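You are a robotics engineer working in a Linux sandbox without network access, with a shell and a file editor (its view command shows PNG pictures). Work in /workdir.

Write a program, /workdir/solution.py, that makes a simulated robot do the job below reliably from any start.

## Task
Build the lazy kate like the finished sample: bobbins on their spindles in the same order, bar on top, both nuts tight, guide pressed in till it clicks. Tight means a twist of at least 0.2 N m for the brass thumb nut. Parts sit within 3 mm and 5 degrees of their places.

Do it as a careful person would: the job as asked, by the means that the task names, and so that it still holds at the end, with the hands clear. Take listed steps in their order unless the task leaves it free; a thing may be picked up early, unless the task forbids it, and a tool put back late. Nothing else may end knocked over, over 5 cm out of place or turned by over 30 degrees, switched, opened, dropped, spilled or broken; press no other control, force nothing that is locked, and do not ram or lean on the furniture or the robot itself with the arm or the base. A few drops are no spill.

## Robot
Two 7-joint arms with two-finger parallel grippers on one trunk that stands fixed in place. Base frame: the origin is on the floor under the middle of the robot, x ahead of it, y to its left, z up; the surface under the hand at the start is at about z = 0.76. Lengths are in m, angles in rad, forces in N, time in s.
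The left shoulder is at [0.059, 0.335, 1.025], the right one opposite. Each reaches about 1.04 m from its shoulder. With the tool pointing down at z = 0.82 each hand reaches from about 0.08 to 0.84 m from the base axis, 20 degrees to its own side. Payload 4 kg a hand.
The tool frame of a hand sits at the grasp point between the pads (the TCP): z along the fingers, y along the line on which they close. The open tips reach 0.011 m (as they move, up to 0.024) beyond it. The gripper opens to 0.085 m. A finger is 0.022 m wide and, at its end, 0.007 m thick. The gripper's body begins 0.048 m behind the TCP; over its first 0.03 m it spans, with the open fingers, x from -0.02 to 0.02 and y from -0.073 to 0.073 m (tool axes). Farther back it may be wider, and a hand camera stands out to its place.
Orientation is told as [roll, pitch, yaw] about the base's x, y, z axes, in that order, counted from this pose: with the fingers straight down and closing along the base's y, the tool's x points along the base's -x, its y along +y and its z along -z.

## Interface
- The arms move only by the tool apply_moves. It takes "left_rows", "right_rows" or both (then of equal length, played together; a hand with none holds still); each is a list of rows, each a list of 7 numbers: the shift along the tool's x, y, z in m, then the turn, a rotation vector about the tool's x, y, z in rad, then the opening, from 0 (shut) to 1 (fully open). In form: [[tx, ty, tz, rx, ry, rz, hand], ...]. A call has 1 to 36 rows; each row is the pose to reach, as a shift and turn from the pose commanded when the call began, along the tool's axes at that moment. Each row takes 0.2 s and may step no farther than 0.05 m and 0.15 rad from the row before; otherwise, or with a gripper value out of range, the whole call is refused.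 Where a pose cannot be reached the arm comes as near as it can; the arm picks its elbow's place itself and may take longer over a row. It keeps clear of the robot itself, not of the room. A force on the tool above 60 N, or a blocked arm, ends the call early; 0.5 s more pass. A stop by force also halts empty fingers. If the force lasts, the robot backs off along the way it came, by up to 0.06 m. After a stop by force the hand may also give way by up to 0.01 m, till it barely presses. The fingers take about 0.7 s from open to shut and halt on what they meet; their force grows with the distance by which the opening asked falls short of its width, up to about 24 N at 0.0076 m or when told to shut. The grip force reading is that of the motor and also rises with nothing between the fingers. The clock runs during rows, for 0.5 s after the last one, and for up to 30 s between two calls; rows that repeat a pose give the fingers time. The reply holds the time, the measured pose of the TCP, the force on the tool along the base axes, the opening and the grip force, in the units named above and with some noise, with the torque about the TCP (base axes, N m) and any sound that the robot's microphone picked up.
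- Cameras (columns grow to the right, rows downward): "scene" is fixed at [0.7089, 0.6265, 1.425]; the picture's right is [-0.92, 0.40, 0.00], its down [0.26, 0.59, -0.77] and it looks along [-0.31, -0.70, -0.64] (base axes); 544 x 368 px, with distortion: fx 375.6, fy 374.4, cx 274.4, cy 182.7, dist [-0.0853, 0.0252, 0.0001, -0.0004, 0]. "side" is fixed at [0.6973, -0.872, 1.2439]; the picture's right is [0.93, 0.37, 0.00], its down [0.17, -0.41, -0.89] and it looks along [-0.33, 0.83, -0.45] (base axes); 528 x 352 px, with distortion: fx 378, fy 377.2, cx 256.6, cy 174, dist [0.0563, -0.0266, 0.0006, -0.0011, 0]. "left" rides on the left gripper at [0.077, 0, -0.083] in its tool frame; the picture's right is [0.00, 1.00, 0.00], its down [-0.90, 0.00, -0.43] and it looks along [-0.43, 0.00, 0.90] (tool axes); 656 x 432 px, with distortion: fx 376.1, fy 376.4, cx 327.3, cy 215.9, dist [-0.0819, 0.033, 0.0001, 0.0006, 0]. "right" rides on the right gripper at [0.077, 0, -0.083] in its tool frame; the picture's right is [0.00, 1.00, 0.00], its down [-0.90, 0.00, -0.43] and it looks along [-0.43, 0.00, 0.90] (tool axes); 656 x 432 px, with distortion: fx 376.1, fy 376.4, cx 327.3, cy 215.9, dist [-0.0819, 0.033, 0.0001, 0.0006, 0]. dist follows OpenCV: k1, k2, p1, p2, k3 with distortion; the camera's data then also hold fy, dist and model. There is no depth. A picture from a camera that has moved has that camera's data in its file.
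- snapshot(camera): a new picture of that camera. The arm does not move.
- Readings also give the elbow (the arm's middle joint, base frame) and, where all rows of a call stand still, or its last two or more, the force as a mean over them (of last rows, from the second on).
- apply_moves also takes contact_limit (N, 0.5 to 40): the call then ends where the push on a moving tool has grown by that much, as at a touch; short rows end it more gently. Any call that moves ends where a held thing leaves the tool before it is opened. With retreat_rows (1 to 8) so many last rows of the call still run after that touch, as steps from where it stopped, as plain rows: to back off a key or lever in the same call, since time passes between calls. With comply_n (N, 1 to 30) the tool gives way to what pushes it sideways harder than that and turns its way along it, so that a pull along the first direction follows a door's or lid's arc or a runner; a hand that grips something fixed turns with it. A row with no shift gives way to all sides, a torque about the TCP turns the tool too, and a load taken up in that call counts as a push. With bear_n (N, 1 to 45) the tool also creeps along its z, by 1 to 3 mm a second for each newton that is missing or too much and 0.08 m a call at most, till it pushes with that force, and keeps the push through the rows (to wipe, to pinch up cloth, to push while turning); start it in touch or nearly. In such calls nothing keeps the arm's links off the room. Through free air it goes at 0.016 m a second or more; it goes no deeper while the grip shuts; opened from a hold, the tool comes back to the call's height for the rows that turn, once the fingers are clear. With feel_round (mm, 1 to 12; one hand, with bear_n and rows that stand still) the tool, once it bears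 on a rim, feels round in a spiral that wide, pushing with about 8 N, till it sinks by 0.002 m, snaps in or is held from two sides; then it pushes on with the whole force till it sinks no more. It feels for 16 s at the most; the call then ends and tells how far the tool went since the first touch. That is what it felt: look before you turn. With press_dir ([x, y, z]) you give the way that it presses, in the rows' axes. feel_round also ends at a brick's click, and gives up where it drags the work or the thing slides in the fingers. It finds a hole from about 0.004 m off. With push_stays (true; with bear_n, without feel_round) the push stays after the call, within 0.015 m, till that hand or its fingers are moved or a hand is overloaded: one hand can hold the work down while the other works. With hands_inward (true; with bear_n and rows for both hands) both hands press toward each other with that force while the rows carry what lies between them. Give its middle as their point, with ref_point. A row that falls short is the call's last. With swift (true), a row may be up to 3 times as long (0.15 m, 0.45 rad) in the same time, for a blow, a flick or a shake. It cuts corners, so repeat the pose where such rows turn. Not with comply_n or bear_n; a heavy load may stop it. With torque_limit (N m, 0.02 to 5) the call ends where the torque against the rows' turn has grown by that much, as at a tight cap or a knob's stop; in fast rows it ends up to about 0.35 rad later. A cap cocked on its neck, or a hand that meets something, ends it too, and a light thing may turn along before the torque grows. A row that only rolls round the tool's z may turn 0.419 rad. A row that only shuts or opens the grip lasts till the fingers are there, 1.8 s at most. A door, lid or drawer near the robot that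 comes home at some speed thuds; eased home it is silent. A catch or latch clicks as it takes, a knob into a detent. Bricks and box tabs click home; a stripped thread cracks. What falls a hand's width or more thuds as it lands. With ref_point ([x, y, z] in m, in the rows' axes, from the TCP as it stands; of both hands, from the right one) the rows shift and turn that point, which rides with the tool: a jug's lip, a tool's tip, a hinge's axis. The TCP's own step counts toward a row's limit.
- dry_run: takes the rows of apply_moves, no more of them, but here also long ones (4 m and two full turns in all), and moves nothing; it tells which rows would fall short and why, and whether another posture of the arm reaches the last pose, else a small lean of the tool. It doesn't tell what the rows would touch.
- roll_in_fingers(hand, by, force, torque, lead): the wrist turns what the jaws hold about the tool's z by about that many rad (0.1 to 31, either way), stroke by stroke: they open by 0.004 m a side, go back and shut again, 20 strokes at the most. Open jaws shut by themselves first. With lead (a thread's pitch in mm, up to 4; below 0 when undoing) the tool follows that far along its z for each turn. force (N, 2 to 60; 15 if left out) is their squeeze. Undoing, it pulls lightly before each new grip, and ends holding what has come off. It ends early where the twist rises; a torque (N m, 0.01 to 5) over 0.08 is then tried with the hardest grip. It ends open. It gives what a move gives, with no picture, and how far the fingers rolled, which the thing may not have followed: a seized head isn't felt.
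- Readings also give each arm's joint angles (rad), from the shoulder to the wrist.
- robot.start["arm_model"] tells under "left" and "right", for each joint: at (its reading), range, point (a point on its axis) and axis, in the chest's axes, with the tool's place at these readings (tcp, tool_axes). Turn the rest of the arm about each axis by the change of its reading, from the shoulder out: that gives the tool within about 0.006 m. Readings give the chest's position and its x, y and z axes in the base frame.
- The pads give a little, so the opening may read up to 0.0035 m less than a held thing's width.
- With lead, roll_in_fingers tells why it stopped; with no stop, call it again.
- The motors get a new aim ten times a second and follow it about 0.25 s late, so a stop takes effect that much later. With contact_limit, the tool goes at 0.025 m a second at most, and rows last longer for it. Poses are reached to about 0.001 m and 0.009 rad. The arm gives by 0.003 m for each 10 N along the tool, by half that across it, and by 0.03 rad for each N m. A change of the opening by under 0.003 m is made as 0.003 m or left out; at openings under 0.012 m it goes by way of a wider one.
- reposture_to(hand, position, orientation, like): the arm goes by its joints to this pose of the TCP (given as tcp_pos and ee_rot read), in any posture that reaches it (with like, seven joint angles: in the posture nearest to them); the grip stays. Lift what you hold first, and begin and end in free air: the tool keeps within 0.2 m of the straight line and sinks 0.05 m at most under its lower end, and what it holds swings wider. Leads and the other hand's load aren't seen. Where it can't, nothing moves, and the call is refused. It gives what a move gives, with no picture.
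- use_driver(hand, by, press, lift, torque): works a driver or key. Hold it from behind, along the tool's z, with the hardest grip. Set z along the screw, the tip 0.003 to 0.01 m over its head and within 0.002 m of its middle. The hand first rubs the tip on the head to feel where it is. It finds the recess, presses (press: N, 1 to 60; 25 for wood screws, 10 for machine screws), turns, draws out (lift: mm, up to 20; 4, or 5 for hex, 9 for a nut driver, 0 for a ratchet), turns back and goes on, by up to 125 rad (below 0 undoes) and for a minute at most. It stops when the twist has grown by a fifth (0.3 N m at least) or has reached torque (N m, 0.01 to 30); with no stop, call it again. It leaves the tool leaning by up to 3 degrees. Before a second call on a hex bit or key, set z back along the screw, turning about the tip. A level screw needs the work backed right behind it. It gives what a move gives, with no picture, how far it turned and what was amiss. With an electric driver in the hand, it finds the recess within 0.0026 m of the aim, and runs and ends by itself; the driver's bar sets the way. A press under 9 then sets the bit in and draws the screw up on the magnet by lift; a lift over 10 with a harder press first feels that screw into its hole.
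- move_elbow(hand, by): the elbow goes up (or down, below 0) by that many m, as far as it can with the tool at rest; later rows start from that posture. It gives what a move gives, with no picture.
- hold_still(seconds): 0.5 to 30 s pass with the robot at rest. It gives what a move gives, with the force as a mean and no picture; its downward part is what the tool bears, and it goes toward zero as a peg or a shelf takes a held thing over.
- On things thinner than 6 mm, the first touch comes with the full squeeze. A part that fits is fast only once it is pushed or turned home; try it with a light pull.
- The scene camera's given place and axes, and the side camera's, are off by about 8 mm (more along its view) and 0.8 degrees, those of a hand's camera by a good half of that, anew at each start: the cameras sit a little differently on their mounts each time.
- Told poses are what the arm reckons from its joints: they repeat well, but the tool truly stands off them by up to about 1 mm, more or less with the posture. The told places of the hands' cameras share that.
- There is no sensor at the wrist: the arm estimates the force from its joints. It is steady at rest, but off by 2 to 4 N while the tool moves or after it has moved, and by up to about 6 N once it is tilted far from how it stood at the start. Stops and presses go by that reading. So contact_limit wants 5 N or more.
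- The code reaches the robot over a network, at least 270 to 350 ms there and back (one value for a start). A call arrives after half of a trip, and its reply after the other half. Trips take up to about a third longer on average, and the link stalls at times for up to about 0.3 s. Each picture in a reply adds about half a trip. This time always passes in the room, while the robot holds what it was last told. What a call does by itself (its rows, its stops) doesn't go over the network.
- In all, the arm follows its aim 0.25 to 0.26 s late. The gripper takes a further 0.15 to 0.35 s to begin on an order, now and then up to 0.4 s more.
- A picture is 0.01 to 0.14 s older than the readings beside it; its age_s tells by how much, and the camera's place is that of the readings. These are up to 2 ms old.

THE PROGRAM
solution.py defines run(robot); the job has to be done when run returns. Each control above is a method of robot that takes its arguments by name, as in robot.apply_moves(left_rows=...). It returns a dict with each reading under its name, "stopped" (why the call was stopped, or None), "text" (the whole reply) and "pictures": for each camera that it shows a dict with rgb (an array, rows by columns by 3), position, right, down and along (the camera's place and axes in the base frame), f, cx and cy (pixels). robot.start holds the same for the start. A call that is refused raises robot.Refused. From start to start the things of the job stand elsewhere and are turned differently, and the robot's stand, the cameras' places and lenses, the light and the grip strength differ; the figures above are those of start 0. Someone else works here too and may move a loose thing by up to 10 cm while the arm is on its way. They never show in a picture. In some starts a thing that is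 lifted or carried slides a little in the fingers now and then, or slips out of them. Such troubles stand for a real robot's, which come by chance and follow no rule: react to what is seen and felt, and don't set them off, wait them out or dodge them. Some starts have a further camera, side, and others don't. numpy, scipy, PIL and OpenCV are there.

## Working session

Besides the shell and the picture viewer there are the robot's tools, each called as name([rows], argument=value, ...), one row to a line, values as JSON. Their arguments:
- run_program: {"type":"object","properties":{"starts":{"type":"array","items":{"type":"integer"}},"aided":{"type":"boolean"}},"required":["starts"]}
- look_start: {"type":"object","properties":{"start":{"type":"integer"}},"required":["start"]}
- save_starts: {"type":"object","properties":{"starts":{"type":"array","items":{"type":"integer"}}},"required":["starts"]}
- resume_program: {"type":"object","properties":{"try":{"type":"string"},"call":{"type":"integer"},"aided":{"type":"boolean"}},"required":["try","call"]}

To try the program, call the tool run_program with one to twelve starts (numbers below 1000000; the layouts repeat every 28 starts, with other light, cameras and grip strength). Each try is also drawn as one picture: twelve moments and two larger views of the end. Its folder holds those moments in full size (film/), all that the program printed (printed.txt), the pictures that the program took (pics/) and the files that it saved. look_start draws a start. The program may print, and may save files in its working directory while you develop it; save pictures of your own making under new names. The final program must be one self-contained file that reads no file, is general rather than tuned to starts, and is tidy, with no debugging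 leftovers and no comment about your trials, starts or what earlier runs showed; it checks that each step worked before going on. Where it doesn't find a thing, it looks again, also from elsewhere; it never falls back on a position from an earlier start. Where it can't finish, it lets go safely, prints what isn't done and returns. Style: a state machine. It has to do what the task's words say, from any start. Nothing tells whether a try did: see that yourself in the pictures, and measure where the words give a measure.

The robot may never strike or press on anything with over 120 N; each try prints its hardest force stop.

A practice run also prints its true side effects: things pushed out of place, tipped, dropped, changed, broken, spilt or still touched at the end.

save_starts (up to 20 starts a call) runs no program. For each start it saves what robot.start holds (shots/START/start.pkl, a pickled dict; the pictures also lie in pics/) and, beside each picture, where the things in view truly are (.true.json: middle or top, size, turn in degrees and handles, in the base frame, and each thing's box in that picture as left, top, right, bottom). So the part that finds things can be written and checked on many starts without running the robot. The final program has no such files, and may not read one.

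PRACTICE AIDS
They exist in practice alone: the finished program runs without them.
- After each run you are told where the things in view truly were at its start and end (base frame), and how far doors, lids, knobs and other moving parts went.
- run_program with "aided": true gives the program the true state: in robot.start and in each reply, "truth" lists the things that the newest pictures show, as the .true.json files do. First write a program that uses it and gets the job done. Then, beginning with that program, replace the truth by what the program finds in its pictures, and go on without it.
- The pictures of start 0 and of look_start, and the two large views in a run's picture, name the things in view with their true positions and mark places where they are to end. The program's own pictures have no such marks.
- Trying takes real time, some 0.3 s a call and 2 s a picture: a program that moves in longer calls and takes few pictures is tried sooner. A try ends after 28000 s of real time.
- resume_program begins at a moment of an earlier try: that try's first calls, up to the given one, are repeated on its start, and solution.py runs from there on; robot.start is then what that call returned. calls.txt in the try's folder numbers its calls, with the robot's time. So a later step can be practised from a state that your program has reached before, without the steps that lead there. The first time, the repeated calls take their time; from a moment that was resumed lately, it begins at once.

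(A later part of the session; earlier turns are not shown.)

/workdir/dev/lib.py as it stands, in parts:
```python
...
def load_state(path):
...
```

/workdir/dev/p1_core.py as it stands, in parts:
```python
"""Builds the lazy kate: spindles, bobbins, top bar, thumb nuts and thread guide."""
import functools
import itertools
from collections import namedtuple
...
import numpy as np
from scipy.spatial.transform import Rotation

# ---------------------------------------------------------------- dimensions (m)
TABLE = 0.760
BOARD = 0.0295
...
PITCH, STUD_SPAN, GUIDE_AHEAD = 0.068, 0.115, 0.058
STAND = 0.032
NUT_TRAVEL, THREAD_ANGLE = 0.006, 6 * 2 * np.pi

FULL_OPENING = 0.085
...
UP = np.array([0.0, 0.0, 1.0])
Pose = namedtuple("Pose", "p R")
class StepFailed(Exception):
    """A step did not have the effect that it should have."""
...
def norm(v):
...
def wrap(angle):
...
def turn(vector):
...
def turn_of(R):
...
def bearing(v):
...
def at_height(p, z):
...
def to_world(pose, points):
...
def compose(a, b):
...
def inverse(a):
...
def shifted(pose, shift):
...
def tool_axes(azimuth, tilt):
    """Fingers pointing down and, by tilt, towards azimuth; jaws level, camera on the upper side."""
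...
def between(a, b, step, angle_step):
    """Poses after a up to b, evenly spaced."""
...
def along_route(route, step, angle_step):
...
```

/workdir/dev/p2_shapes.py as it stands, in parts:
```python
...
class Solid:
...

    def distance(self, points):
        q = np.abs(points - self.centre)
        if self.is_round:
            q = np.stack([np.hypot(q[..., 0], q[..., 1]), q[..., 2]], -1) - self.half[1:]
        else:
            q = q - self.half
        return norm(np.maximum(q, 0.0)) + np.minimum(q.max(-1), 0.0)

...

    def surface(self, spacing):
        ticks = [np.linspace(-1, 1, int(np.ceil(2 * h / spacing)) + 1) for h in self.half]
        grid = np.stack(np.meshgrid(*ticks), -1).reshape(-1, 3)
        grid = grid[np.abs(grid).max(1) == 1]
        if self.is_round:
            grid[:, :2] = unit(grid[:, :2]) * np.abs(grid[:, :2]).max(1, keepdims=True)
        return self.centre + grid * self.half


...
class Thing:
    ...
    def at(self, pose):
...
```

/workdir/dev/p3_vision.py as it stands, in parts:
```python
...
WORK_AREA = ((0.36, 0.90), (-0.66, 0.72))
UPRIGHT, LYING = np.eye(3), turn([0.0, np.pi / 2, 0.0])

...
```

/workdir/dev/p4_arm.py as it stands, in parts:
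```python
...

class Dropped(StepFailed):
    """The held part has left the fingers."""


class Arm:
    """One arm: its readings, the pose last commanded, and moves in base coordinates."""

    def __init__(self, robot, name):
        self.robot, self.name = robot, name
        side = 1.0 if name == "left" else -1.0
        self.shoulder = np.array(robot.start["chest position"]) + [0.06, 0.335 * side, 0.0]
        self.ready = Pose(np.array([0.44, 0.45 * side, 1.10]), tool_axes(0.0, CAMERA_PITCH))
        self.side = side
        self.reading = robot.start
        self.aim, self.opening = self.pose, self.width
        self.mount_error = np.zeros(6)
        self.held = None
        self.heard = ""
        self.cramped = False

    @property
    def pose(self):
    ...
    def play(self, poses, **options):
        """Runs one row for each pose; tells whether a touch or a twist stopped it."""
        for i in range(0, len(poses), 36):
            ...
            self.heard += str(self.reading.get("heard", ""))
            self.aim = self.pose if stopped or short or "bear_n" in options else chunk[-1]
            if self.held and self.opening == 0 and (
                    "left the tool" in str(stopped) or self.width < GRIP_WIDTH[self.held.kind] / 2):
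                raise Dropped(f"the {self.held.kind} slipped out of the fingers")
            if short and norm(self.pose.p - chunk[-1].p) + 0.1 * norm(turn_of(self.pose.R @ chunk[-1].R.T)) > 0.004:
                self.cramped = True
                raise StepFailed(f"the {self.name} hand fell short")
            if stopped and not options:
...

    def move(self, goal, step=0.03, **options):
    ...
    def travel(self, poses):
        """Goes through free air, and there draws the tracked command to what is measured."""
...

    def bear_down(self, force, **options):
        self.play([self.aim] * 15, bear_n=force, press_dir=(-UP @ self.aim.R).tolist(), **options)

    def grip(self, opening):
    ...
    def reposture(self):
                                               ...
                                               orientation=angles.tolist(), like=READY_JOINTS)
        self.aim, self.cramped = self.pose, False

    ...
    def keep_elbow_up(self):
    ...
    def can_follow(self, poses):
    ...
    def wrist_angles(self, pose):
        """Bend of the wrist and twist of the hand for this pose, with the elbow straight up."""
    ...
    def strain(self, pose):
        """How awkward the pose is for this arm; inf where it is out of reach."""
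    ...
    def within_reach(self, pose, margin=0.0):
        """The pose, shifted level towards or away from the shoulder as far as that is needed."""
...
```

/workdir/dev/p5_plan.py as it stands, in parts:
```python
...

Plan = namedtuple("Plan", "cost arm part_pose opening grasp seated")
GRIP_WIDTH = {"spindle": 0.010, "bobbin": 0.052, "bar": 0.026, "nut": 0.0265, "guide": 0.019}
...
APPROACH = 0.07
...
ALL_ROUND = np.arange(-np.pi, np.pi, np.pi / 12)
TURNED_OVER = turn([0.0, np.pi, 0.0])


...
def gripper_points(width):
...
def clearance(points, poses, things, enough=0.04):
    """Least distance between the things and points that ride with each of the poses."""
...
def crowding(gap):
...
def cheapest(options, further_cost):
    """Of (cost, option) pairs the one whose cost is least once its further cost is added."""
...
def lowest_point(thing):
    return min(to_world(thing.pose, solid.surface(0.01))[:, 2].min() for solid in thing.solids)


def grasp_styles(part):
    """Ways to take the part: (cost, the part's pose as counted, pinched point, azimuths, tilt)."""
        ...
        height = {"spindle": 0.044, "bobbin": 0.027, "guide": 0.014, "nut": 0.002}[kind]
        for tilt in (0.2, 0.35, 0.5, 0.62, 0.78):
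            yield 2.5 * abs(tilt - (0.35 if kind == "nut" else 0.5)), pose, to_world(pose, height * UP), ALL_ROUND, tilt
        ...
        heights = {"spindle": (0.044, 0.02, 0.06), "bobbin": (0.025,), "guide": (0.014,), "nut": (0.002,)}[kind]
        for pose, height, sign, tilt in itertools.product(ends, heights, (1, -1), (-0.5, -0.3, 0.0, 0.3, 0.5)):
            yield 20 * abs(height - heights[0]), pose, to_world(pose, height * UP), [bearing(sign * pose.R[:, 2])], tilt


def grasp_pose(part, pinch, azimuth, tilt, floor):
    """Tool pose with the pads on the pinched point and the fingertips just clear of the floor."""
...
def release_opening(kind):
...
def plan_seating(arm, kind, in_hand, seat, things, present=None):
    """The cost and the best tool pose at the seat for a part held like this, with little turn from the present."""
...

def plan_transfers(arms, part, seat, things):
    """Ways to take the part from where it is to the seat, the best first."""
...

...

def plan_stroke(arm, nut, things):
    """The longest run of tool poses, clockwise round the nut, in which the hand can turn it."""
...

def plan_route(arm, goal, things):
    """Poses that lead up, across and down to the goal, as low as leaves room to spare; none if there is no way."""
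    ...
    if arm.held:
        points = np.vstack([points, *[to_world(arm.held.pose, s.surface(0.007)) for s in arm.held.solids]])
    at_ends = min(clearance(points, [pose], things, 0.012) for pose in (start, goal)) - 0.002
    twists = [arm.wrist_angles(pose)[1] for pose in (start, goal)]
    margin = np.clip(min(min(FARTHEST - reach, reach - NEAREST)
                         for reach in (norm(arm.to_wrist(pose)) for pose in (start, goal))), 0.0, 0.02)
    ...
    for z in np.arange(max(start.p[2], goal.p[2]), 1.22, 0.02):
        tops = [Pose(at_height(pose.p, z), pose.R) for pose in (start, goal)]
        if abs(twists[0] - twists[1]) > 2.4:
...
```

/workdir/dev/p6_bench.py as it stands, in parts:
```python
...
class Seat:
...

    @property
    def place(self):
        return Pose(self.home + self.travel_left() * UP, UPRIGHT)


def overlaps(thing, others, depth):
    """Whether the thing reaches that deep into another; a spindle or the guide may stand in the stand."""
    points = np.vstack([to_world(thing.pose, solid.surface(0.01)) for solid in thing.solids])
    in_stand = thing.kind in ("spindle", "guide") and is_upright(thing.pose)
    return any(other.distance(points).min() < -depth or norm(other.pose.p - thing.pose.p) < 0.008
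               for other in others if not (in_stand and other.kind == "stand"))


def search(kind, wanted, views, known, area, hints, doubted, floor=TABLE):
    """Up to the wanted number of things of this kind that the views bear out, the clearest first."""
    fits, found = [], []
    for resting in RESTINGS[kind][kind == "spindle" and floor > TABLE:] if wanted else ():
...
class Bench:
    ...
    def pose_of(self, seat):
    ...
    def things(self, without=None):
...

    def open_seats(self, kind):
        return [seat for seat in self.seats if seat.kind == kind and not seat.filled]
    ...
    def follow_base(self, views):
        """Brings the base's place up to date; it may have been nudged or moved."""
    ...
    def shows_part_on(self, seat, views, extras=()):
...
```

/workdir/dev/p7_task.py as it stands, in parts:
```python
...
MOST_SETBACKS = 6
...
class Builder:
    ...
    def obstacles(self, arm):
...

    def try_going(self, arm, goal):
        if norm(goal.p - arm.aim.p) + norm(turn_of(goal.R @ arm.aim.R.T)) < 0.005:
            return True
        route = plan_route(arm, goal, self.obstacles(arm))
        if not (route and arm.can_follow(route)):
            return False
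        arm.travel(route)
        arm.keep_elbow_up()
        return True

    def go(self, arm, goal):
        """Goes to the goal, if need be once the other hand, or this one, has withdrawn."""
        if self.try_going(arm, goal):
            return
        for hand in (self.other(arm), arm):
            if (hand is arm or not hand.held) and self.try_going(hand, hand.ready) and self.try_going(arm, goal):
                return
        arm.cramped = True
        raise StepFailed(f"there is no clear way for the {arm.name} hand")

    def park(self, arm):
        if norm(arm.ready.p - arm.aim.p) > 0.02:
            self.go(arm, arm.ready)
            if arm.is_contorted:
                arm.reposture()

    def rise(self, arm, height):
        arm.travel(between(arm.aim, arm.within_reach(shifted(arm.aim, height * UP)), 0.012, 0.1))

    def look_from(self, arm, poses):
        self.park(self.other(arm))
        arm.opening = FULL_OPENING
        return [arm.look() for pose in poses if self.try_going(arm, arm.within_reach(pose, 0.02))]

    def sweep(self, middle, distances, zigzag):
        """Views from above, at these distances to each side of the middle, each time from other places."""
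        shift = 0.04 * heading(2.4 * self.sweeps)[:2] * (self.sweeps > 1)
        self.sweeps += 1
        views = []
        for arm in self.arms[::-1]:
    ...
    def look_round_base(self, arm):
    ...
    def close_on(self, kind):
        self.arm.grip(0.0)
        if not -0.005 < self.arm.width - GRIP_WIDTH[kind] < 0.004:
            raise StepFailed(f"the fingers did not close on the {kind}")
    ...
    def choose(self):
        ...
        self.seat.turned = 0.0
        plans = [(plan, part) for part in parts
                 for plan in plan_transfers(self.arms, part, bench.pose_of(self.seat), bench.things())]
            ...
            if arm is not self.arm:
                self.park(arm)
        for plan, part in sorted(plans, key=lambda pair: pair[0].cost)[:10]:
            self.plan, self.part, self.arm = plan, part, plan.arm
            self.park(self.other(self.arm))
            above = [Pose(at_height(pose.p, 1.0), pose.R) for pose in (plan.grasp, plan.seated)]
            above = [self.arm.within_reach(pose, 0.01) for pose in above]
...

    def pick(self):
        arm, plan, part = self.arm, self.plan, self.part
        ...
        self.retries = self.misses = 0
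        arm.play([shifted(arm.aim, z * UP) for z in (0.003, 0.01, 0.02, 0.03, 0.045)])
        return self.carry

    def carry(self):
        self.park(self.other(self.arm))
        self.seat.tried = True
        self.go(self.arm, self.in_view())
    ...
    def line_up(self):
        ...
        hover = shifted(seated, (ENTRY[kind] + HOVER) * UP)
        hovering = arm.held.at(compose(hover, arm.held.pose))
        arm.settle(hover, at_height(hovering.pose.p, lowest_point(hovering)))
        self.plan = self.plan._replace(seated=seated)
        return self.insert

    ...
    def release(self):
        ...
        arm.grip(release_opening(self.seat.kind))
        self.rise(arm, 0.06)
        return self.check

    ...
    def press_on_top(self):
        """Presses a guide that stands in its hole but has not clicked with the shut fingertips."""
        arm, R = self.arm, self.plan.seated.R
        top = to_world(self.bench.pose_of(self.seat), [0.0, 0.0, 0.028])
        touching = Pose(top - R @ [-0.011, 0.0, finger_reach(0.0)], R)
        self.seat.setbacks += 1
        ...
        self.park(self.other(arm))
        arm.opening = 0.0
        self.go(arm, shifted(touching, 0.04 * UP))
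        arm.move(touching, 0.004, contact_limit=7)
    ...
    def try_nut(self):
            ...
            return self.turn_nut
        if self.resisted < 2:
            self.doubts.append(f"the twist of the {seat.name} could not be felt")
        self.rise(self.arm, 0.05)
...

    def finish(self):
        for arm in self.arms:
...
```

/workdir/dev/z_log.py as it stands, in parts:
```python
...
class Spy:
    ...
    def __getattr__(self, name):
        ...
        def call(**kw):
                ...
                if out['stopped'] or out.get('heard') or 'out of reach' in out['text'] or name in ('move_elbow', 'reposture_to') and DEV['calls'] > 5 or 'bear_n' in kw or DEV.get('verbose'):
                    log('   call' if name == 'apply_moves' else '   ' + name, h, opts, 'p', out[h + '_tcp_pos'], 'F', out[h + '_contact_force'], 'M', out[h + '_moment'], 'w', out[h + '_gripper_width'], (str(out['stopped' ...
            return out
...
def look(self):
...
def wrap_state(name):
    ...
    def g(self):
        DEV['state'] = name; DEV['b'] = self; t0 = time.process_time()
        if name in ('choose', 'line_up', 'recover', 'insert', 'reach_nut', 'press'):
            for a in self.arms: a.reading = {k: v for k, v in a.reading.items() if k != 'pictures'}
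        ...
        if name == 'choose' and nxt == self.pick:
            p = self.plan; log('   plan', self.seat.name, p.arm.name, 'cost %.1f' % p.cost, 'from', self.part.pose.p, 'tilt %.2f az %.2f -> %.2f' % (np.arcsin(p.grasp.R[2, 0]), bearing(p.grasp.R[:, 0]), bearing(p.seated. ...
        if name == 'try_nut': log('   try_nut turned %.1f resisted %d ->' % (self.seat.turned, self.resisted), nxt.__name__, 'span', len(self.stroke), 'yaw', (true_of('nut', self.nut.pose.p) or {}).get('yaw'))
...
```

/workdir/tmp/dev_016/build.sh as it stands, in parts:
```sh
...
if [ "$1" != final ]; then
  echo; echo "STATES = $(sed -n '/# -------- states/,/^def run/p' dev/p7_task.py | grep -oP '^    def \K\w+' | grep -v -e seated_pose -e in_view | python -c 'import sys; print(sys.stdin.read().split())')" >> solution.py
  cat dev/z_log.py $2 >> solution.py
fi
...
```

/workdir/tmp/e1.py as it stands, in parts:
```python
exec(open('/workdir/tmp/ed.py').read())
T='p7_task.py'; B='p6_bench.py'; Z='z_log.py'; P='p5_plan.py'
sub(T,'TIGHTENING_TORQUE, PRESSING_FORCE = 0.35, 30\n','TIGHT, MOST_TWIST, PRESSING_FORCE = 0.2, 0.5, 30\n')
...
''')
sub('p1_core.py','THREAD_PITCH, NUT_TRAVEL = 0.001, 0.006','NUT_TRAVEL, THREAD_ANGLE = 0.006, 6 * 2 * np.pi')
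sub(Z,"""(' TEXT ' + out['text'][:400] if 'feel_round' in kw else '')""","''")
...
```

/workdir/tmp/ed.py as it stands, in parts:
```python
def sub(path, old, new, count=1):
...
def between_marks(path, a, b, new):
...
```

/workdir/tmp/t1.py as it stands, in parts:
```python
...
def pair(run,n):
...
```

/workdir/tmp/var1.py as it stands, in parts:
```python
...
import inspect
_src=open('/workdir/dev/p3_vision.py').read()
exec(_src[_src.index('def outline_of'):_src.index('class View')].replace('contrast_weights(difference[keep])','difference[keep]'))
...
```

```bash
cd /workdir; cat > tmp/e2.py <<'EOF'
exec(open('/workdir/tmp/ed.py').read())
C,A,P,B,T,Z='p1_core.py','p4_arm.py','p5_plan.py','p6_bench.py','p7_task.py','z_log.py'
sub(C,'import functools\n','import contextlib\nimport functools\n')
sub(C,'import Rotation\n','import Rotation, Slerp\n')
sub(C,'STAND = 0.032\n','STAND, TABLE_AHEAD = 0.032, 0.235\n')
# ---- arm
sub(A,'''class Arm:''','''class FellShort(StepFailed):
    """The arm could not follow."""


class Arm:''')
sub(A,'        self.cramped = False\n','')
sub(A,'''                raise Dropped(f"the {self.held.kind} slipped out of the fingers")
''','''                kind, self.held = self.held.kind, None
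                raise StepFailed(f"the {kind} slipped out of the fingers")
''')
between_marks(A,'class Dropped(','class FellShort','')
sub(A,'''                self.cramped = True
                raise StepFailed(f"the {self.name} hand fell short")''','''                raise FellShort(f"the {self.name} hand fell short")''')
sub(A,'self.aim, self.cramped = self.pose, False','self.aim = self.pose')
sub(A,'''    def bear_down(''','''    def rise(self, height):
        """Goes up by that much, or as far as the arm can."""
        with contextlib.suppress(FellShort):
            self.travel(between(self.aim, self.within_reach(shifted(self.aim, height * UP)), 0.012, 0.1))

    def bear_down(''')
sub('p2_shapes.py','''    def distance(self, points):
        local =''','''    def surface(self, spacing):
        return to_world(self.pose, np.vstack([solid.surface(spacing) for solid in self.solids]))

    def distance(self, points):
        local =''')
# ---- planning
sub(P,'Plan = namedtuple("Plan", "cost arm part_pose opening grasp seated")','Plan = namedtuple("Plan", "cost arm part_pose opening grasp seated is_detour")')
sub(P,'''    return min(to_world(thing.pose, solid.surface(0.01))[:, 2].min() for solid in thing.solids)''','''    return thing.surface(0.01)[:, 2].min()''')
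sub(P,'''        for tilt in (0.2, 0.35, 0.5, 0.62, 0.78):''','''        for tilt in (0.2, 0.35, 0.5, 0.62, 0.78, 0.95):''')
sub(P,'''(1, -1), (-0.5, -0.3, 0.0, 0.3, 0.5)):
            yield 20 * abs(height - heights[0]), pose, to_world(pose, height * UP), [bearing(sign * pose.R[:, 2])], tilt''','''(1, -1), (-0.7, -0.5, -0.3, 0.0, 0.3, 0.6)):
            cost = 20 * abs(height - heights[0]) + abs(tilt + 0.5)
            yield cost, pose, to_world(pose, height * UP), [bearing(sign * pose.R[:, 2])], tilt''')
between_marks(P,'def plan_transfers(','def plan_stroke(','''def plan_grasps(arms, part, others):
    """Ways to take the part, as plans without an end, the easiest first."""
    def further_cost(option):
        grasp, opening = option
        way, points = [shifted(grasp, z * UP) for z in np.linspace(0, APPROACH, 6)], gripper_points(opening)
        return np.inf if to_world(grasp, points)[:, 2].min() < TABLE else crowding(clearance(points, way, others))

    floor, width, plans = lowest_point(part), GRIP_WIDTH[part.kind], []
    for arm, (cost, part_pose, pinch, azimuths, tilt) in itertools.product(arms, grasp_styles(part)):
        grasps = [grasp_pose(part, pinch, azimuth, tilt, floor) for azimuth in azimuths]
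        strains = [arm.strain(grasp) + arm.strain(shifted(grasp, APPROACH * UP)) for grasp in grasps]
        taking, best = cheapest([(strain + extra, (grasp, width + margin)) for grasp, strain in zip(grasps, strains)
                                 for margin, extra in ((0.02, 0.0), (0.009, 0.5))], further_cost)
        if best is not None:
            plans.append(Plan(cost + taking, arm, part_pose, best[1], best[0], None, False))
    return sorted(plans, key=lambda plan: plan.cost)


def plan_transfers(arms, part, seat, others, count=4):
    """The best few ways to take the part from where it is to the seat."""
    plans = []
    for plan in plan_grasps(arms, part, others):
        if len(plans) >= count and plan.cost > plans[count - 1].cost:
            break
        cost, seated = plan_seating(plan.arm, part.kind, compose(inverse(plan.grasp), plan.part_pose), seat, others)
        if seated is not None:
            plans = sorted([*plans, plan._replace(cost=plan.cost + cost, seated=seated)], key=lambda plan: plan.cost)
    return plans


def plan_detours(arms, part, seat, others, spots):
    """Ways to set the part down on one of the spots, turned so that it can be taken to the seat from there."""
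    options, points = [], gripper_points(release_opening(part.kind))
    for plan in plan_grasps(arms, part, others)[:12]:
        jaws, axis = plan.grasp.R[:, 1], plan.part_pose.R[:, 1 if part.kind == "bar" else 2]
        slope = np.arctan2(axis[2], axis @ np.cross(jaws, UP))
        tips = (slope, slope - np.pi, *[slope - np.pi / 2] * (part.kind in ("bobbin", "nut")))
        for tip, spin, spot in itertools.product(tips, ALL_ROUND[::3], spots):
            R = turn(spin * UP) @ turn(tip * jaws)
            laid = Pose(spot, R @ plan.part_pose.R)
            tool = Pose(spot + R @ (plan.grasp.p - plan.part_pose.p), R @ plan.grasp.R)
            if abs(wrap(tip)) < 1.8:
                options.append((plan.cost + plan.arm.strain(tool), plan, laid, tool))
    hopeless = []
    for cost, plan, laid, tool in sorted(options, key=lambda option: option[0]):
        sink = lowest_point(part.at(laid)) - TABLE
        gap = max(0.0, TABLE + 0.001 + sink - to_world(tool, points)[:, 2].min())
        laid, tool = shifted(laid, -sink * UP), shifted(tool, (gap - sink) * UP)
        key = np.append(laid.p, laid.R[:, 1 if part.kind == "bar" else 2] * 0.1)
        if cost == np.inf or len(hopeless) > 40:
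            break
        if gap > 0.007 or any(norm(key - other) < 0.03 for other in hopeless) or min(
                clearance(points, [tool], others), clearance(part.at(laid).surface(0.01), [HERE], others)) < 0.008:
            continue
        if any(onward.cost < 7 for onward in plan_transfers(arms, part.at(laid), seat, others, 1)):
            yield plan._replace(cost=cost, seated=tool, is_detour=True)
        else:
            hopeless.append(key)


''')
sub(P,'TURNED_OVER = turn([0.0, np.pi, 0.0])\n','HERE = Pose(np.zeros(3), np.eye(3))\nCELL, CORNER = 0.004, np.array([0.0, -1.0])\n')
sub('p3_vision.py','UPRIGHT, LYING = np.eye(3), turn([0.0, np.pi / 2, 0.0])','UPRIGHT, LYING, TURNED_OVER = (turn([0.0, angle, 0.0]) for angle in (0.0, np.pi / 2, np.pi))')
sub(P,'''def plan_route(arm, goal, things):''','''def by_way_of(arm, start, goal):
    """The two poses, with one between them where the hand would otherwise roll round the wrong way."""
    if abs(arm.wrist_angles(start)[1] - arm.wrist_angles(goal)[1]) < 2.4:
        return [start, goal]
    middle = (start.p + goal.p) / 2
    return [start, Pose(middle, tool_axes(bearing(middle - arm.shoulder), 0.6)), goal]


def cells(points):
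    return tuple(np.moveaxis(np.clip((points[..., :2] - CORNER) / CELL, 0, 499).astype(int), -1, 0))


def relief(things):
    """Map of the heights that have to be cleared, with some room round each thing."""
    heights = np.full((500, 500), TABLE, np.float32)
    for thing in things:
        points = thing.surface(CELL)
        np.maximum.at(heights, cells(points), points[:, 2])
    return cv2.dilate(heights, cv2.getStructuringElement(cv2.MORPH_ELLIPSE, (7, 7))) + 0.012


def plan_carry(arm, goal, things, edge):
    """Poses that take the held part to the goal low over the table and away from its edge; none if there are none."""
    start, heights, load = arm.aim, relief(things), arm.held.surface(0.007)
    keys = Rotation.from_matrix([pose.R for pose in by_way_of(arm, start, goal)])
    length = 1.25 * norm((goal.p - start.p)[:2]) + 0.03
    shares = np.linspace(0, 1, 3 + int(max(length / 0.016, (keys[1:] * keys[:-1].inv()).magnitude().sum() / 0.1)))
    turns = Slerp(np.linspace(0, 1, len(keys)), keys)(shares).as_matrix()
    cloud = np.vstack([load, gripper_points(round(arm.width, 3))[::2]]) @ turns.swapaxes(1, 2)
    hang = cloud[:, :len(load), 2].min(1)
    farthest = max(start.p[0], goal.p[0]) + 0.001
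    options = []
    for via in [goal.p[:2], *itertools.product(np.arange(farthest, edge + 0.03, -0.03), np.arange(-0.6, 0.7, 0.04))]:
        corners = np.array([start.p[:2], via, goal.p[:2]])
        way = np.append(0.0, np.cumsum(norm(np.diff(corners, axis=0)) + 1e-6))
        if way[-1] < length + 0.05:
            track = np.column_stack([np.interp(shares * way[-1], way, corners[:, i]) for i in range(2)])
            needed = (heights[cells(track[:, None] + cloud[..., :2])] - cloud[..., 2]).max(1)
            z = np.maximum.accumulate(np.maximum(np.maximum(needed, np.append(needed[1:], 0.0)), start.p[2]))
            risk = (0.02 + np.minimum(z + hang - TABLE, 0.12)) * np.interp(track[:, 0] - edge, (0.03, 0.12), (2.5, 1))
            places = np.column_stack([track, z])
            options.append((risk @ norm(np.diff([start.p, *places], axis=0)), list(map(Pose, places, turns))))
    poses = cheapest(options, lambda poses: 0.0005 * max(map(arm.strain, poses[::3])))[1]
    return along_route([start, poses[0], *poses, goal], 0.02, 0.12) if poses else []


def plan_route(arm, goal, things):''')
sub(P,'''        points = np.vstack([points, *[to_world(arm.held.pose, s.surface(0.007)) for s in arm.held.solids]])''','''        points = np.vstack([points, arm.held.surface(0.007)])''')
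sub(P,'''    twists = [arm.wrist_angles(pose)[1] for pose in (start, goal)]
''','')
between_marks(P,'        tops = [Pose(at_height(pose.p, z), pose.R) for pose in (start, goal)]','        legs = ','''        tops = [arm.within_reach(Pose(at_height(pose.p, z), pose.R), margin) for pose in by_way_of(arm, start, goal)]
''')
# ---- bench
sub(B,'''    points = np.vstack([to_world(thing.pose, solid.surface(0.01)) for solid in thing.solids])
''','''    points = thing.surface(0.01)
''')
sub(B,'''    def open_seats(''','''    @property
    def edge(self):
        return self.base.pose.p[0] - TABLE_AHEAD

    def free_spots(self, part):
        """A few places on the table with room round them."""
        offsets = itertools.product((-0.15, -0.12, -0.09, -0.06), np.arange(-0.3, 0.46, 0.03), [0.01 - BOARD])
        spots = self.base.pose.p + np.array(list(offsets))
        room = np.min([spots[:, 0] - self.edge - 0.03, *[thing.distance(spots) for thing in self.things(part)]], axis=0)
        chosen = []
        for spot in spots[np.argsort(0.05 * norm(spots - self.base.pose.p) - np.minimum(room, 0.07))]:
            if len(chosen) < 3 and all(norm(spot - other) > 0.1 for other in chosen):
                chosen.append(spot)
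        return chosen

    def open_seats(''')
# ---- task
between_marks(T,'    def try_going(','    def sweep(','''    def try_going(self, arm, goal):
        """Goes to the goal if there is a clear way that the arm can follow."""
        if norm(goal.p - arm.aim.p) + norm(turn_of(goal.R @ arm.aim.R.T)) < 0.005:
            return True
        route = plan_carry(arm, goal, self.bench.things(), self.bench.edge) if arm.held else []
        if not (route and arm.can_follow(route)):
            route = plan_route(arm, goal, self.obstacles(arm))
            if not (route and arm.can_follow(route)):
                return False
        arm.travel(route)
        arm.keep_elbow_up()
        return True

    def go(self, arm, goal):
        self.park(self.other(arm))
        if not self.try_going(arm, goal):
            self.park(arm)
            if not self.try_going(arm, goal):
                raise StepFailed(f"there is no clear way for the {arm.name} hand")

    def park(self, arm):
        """Withdraws a hand to its ready pose and posture, if need be once the other has made way."""
        other = self.other(arm)
        if norm(arm.ready.p - arm.aim.p) < 0.02 and not arm.is_contorted:
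            return
        if not (self.try_going(arm, arm.ready)
                or (not other.held and self.try_going(other, other.ready) and self.try_going(arm, arm.ready))):
            arm.rise(max(0.0, 1.15 - arm.aim.p[2]))
            arm.reposture()
        elif arm.is_contorted:
            arm.reposture()

    def look_from(self, arm, poses):
        if not self.other(arm).held:
            self.park(self.other(arm))
        arm.opening = FULL_OPENING
        return [arm.look() for pose in poses if self.try_going(arm, arm.within_reach(pose, 0.02))]

''')
sub(T,'''        if not -0.005 < self.arm.width - GRIP_WIDTH[kind] < 0.004:''','''        if not (-0.01 if kind == "bobbin" else -0.005) < self.arm.width - GRIP_WIDTH[kind] < 0.004:''')
between_marks(T,'        plans = [(plan, part) for part in parts','    def pick(self):','''        self.park(self.arm)
        self.park(self.other(self.arm))
        place = bench.pose_of(self.seat)
        direct = sorted([(plan, part) for part in parts
                         for plan in plan_transfers(self.arms, part, place, bench.things(part))],
                        key=lambda pair: pair[0].cost)
        detours = ((plan, part) for part in parts for plan in itertools.islice(
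            plan_detours(self.arms, part, place, bench.things(part), bench.free_spots(part)), 6))
        for plan, part in itertools.chain(direct, detours):
            arm = plan.arm
            above = [arm.within_reach(Pose(at_height(pose.p, 1.0), pose.R), 0.01) for pose in (plan.grasp, plan.seated)]
            way = [*by_way_of(arm, arm.aim, above[0]), plan.grasp, *by_way_of(arm, *above), plan.seated]
            if arm.can_follow(along_route(way, 0.1, 0.3)):
                self.plan, self.part, self.arm = plan, part, arm
                return self.pick
        raise StepFailed("the part cannot be reached")

''')
sub(T,'''        arm.play([shifted(arm.aim, z * UP) for z in (0.003, 0.01, 0.02, 0.03, 0.045)])
        return self.carry
''','''        arm.play([shifted(arm.aim, z * UP) for z in (0.003, 0.008, 0.014)])
        return self.set_down if plan.is_detour else self.carry

    def set_down(self):
        """Lays the part on the table, to be taken anew."""
        arm = self.arm
        self.go(arm, shifted(self.plan.seated, 0.015 * UP))
        arm.move(self.plan.seated, 0.003, contact_limit=7)
        self.bench.loose.append(self.part)
        self.part.pose, arm.held = arm.load.pose, None
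        arm.grip(release_opening(self.part.kind))
        arm.rise(0.05)
        self.seat.setbacks += 0.5
        return self.choose if self.seat.setbacks <= MOST_SETBACKS else self.finish
''')
sub(T,'''        self.park(self.other(self.arm))
        self.seat.tried = True''','''        self.seat.tried = True''')
sub(T,'''        hovering = arm.held.at(compose(hover, arm.held.pose))
''','''        hovering = arm.held.at(compose(hover, arm.held.pose))
        if not arm.can_follow(along_route([arm.aim, hover, shifted(seated, -0.005 * UP)], 0.02, 0.1)):
            self.park(self.other(arm))
''')
sub(T,'''        self.rise(arm, 0.06)
        return self.check''','''        arm.rise(0.06)
        return self.check''')
sub(T,'''        arm, R = self.arm, self.plan.seated.R
        top = to_world(self.bench.pose_of(self.seat), [0.0, 0.0, 0.028])
''','''        arm, top = self.arm, to_world(self.bench.pose_of(self.seat), [0.0, 0.0, 0.028])
        R = tool_axes(bearing(top - arm.shoulder) / 2, 0.6)
''')
sub(T,'''        self.park(self.other(arm))
        arm.opening = 0.0
''','''        arm.opening = 0.0
''')
sub(T,'''        self.park(self.other(arm))
        arm.opening = release_opening("nut")
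''','''        self.park(arm)
        arm.opening = release_opening("nut")
''')
between_marks(T,'''        if self.resisted < 2:
            self.doubts''','    def finish(self):','''        self.arm.rise(0.05)
        if self.resisted < 2:
            if not self.bench.shows_part_on(seat, self.look_round_base(self.arm)):
                seat.turned = 0.0
                raise StepFailed("the nut has not come down on the bar")
            self.doubts.append(f"the twist of the {seat.name} could not be felt")
        seat.fast = True
        return self.choose

    def recover(self):
        """Frees the hands and picks the way to go on."""
        for arm in self.arms:
            arm.aim = arm.pose
            if not arm.held and arm.opening < arm.width + 0.003:
                arm.grip(min(FULL_OPENING, arm.width + 0.012))
        given_up = self.seat.setbacks > MOST_SETBACKS
        if self.arm.held:
            self.retries += 1
            is_stuck = given_up or self.retries > 2 or self.plan.is_detour or isinstance(self.trouble, BadHold)
            return self.put_back if is_stuck else self.find_again
        self.park(self.arm)
        return self.finish if given_up else self.survey if self.bench.base else self.find_base

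    def find_again(self):
        """With the part still in the hand and out of the way, the free hand looks for the base."""
        self.go(self.arm, shifted(self.plan.grasp, 0.04 * UP))
        self.bench.follow_base(self.look_round_base(self.other(self.arm)))
        return self.carry

    def put_back(self):
        arm = self.arm
        place = compose(self.plan.part_pose, inverse(arm.held.pose))
        if arm.strain(place) == np.inf or place.R[2, 2] > -0.3:
            place = self.plan.grasp
        self.go(arm, shifted(place, 0.04 * UP))
        if arm.move(place, 0.004, contact_limit=7) and arm.pose.p[2] > place.p[2] + 0.015:
            arm.bear_down(10, feel_round=4)
        arm.held = None
        return self.recover

''')
# ---- log
sub(Z,"""'SHORT' if 'out of reach' in out['text'] else '')""","""'SHORT ' + out['text'].split('as the arm can:')[-1][:90] if 'out of reach' in out['text'] else '', out[h + '_joint angles'] if 'out of reach' in out['text'] else '')""")
sub(Z,"'cost %.1f' % p.cost, ","'cost %.1f' % p.cost, 'DETOUR' * p.is_detour, ")
sub(Z,"""'tilt %.2f az %.2f -> %.2f' % (np.arcsin(p.grasp.R[2, 0]), bearing(p.grasp.R[:, 0]), bearing(p.seated.R[:, 0])))""","""'tilt %.2f az %.2f -> %.2f %.2f' % (np.arcsin(p.grasp.R[2, 0]), bearing(p.grasp.R[:, 0]), np.arctan2(p.seated.R[2, 0], -p.seated.R[2, 2]), bearing(np.cross(UP, p.seated.R[:, 1]))))""")
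sub(Z,"if name in ('choose', 'line_up',","if name in ('choose', 'carry', 'line_up',")
EOF
python tmp/e2.py && dev/build.sh dev tmp/x2.py; grep -n "self.rise\|cramped\|Dropped" dev/p*.py
cat > tmp/t9.py <<'EOF'
exec(open('/workdir/dev/lib.py').read())
for f in ('026_start172/state0564','026_start176/state0064','026_start195/state0329'):
    fs=glob.glob(f'/workdir/runs/{f}_choose.pkl') or sorted(glob.glob(f'/workdir/runs/{f[:12]}/state*_choose.pkl'))[:1]
    import builtins
    _P=Plan; Plan=lambda *a: None
    class Plan(tuple):
        def __new__(c,*a): return None
    b=load_state(fs[0]); Plan=_P; bench=b.bench
    for part in bench.loose:
        if part.kind not in ('guide','nut'): continue
        if part.kind=='nut':
            if '195' not in f: continue
            part.pose=Pose(part.pose.p,TURNED_OVER)
        seat=[s for s in bench.seats if s.kind==part.kind][0]; place=bench.pose_of(seat)
        t=time.time(); d=plan_transfers(b.arms,part,place,bench.things(part)); t1=time.time()
        print(f,part.kind,part.pose.p,part.pose.R[:,2],'direct',[(p.arm.name,round(p.cost,1),round(np.arcsin(p.grasp.R[2,0]),2),round(np.arcsin(p.seated.R[2,0]),2)) for p in d],'%.1fs'%(t1-t))
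        spots=bench.free_spots(part); print('  spots',spots)
        for p in itertools.islice(plan_detours(b.arms,part,place,bench.things(part),spots),3):
            laid=compose(p.seated,compose(inverse(p.grasp),p.part_pose))
            print('  detour',p.arm.name,round(p.cost,1),'tilt',round(np.arcsin(p.grasp.R[2,0]),2),round(np.arcsin(p.seated.R[2,0]),2),laid.p,laid.R[:,2],'%.1fs'%(time.time()-t1))
EOF
python tmp/t9.py
```

```text
1795 solution.py
026_start172/state0564 guide [0.7077 0.2103 0.7683] [ 0.9975 -0.0672 -0.0196] direct [] 0.2s
  spots [array([0.5136, 0.1508, 0.7691]), array([0.5136, 0.2708, 0.7691]), array([ 0.5136, -0.2392,  0.7691])]
  detour left 0.8 tilt 0.3 0.32 [ 0.5136 -0.2392  0.7695] [ 0.658 -0.753  0.   ] 0.9s
  detour left 0.8 tilt 0.3 0.32 [0.5136 0.1508 0.7695] [ 0.9977 -0.0672  0.    ] 1.3s
  detour left 0.9 tilt 0.3 0.32 [0.5136 0.2708 0.7695] [ 0.658 -0.753  0.   ] 2.7s
026_start176/state0064 guide [0.6869 0.1173 0.8031] [-0.0649 -0.0087  0.9979] direct [('left', np.float64(1.4), np.float64(0.5), np.float64(0.44)), ('left', np.float64(1.8), np.float64(0.35), np.float64(0.29)), ('left', np.float64(1.8), np.float64(0.62), np.float64(0.56)), ('right', np.float64(1.8), np.float64(0.5), np.float64(0.44)), ('right', np.float64(2.2), np.float64(0.35), np.float64(0.29)), ('right', np.float64(2.2), np.float64(0.62), np.float64(0.57)), ('right', np.float64(2.5), np.float64(0.78), np.float64(0.73)), ('left', np.float64(2.6), np.float64(0.78), np.float64(0.74)), ('left', np.float64(6.4), np.float64(0.2), np.float64(0.14))] 2.3s
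  spots [array([ 0.585 , -0.11  ,  0.7701]), array([0.645 , 0.16  , 0.7701]), array([0.615 , 0.01  , 0.7701])]
026_start195/state0329 nut [ 0.6258 -0.449   0.7679] [ 0.  0. -1.] direct [] 0.2s
  spots [array([0.6143, 0.2094, 0.77  ]), array([ 0.6143, -0.2406,  0.77  ]), array([0.6143, 0.3294, 0.77  ])]
  detour right 1.6 tilt 0.78 -0.79 [ 0.6143 -0.2406  0.776 ] [-0.  1. -0.] 1.3s
  detour right 1.7 tilt 0.78 -0.79 [ 0.6143 -0.2406  0.776 ] [ 0.7071 -0.7071 -0.    ] 2.2s
  detour right 1.9 tilt 0.95 -0.62 [ 0.6143 -0.2406  0.7748] [-0.2588 -0.9659  0.    ] 3.3s
026_start195/state0329 nut [ 0.5651 -0.0623  0.7668] [ 0.  0. -1.] direct [] 0.2s
  spots [array([0.6143, 0.2094, 0.77  ]), array([ 0.6143, -0.2406,  0.77  ]), array([0.6143, 0.3294, 0.77  ])]
  detour left 1.3 tilt 0.78 -0.79 [0.6143 0.2094 0.776 ] [-0.  1. -0.] 0.8s
  detour left 1.4 tilt 0.78 -0.79 [0.6143 0.3294 0.776 ] [-0.  1. -0.] 1.4s
  detour left 1.4 tilt 0.78 -0.79 [0.6143 0.3294 0.776 ] [ 0. -1. -0.] 1.8s
026_start195/state0329 guide [0.6474 0.135  0.7699] [-0.9922 -0.1241  0.0096] direct [('left', np.float64(2.1), np.float64(-0.7), np.float64(0.86)), ('right', np.float64(2.5), np.float64(0.6), np.float64(-0.96)), ('left', np.float64(2.7), np.float64(0.6), np.float64(-0.96))] 0.7s
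  spots [array([0.6143, 0.1494, 0.77  ]), array([ 0.6143, -0.2406,  0.77  ]), array([0.6143, 0.3294, 0.77  ])]
  detour left 0.6 tilt 0.0 0.01 [0.6143 0.3294 0.7695] [-0.9923 -0.1241  0.    ] 0.5s
  detour left 0.6 tilt 0.0 0.01 [0.6143 0.1494 0.7695] [-0.7894  0.6139  0.    ] 0.8s
  detour left 0.6 tilt 0.0 0.01 [0.6143 0.1494 0.7695] [-0.9923 -0.1241  0.    ] 2.1s
```

```bash
cd /workdir; ls; ls dev; wc -l dev/*.py; cat dev/build.sh; cat tmp/x2.py
```

```text
__pycache__
dev
pics
runs
shots
solution.py
start0
tmp
tools.py
base0.py
build.sh
exp1.py
geo.py
lg.sh
lib.py
mont.py
mont2.py
p1_core.py
p2_shapes.py
p3_vision.py
p4_arm.py
p5_plan.py
p6_bench.py
p7_task.py
pr.sh
show.py
showseat.py
z_log.py
   31 dev/base0.py
   20 dev/exp1.py
   29 dev/geo.py
   44 dev/lib.py
   12 dev/mont.py
   12 dev/mont2.py
  114 dev/p1_core.py
  170 dev/p2_shapes.py
  262 dev/p3_vision.py
  170 dev/p4_arm.py
  270 dev/p5_plan.py
  238 dev/p6_bench.py
  436 dev/p7_task.py
    8 dev/show.py
    8 dev/showseat.py
  133 dev/z_log.py
 1957 total
#!/bin/bash
# build.sh [final] [extra file]
cd /workdir
cat dev/p[1-9]_*.py > solution.py
if [ "$1" != final ]; then
  echo; echo "STATES = $(sed -n '/# -------- states/,/^def run/p' dev/p7_task.py | grep -oP '^    def \K\w+' | grep -v -e seated_pose -e in_view | python -c 'import sys; print(sys.stdin.read().split())')" >> solution.py
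  cat dev/z_log.py $2 >> solution.py
fi
python -m py_compile solution.py && wc -l solution.py
MOST_SETBACKS = 3
```

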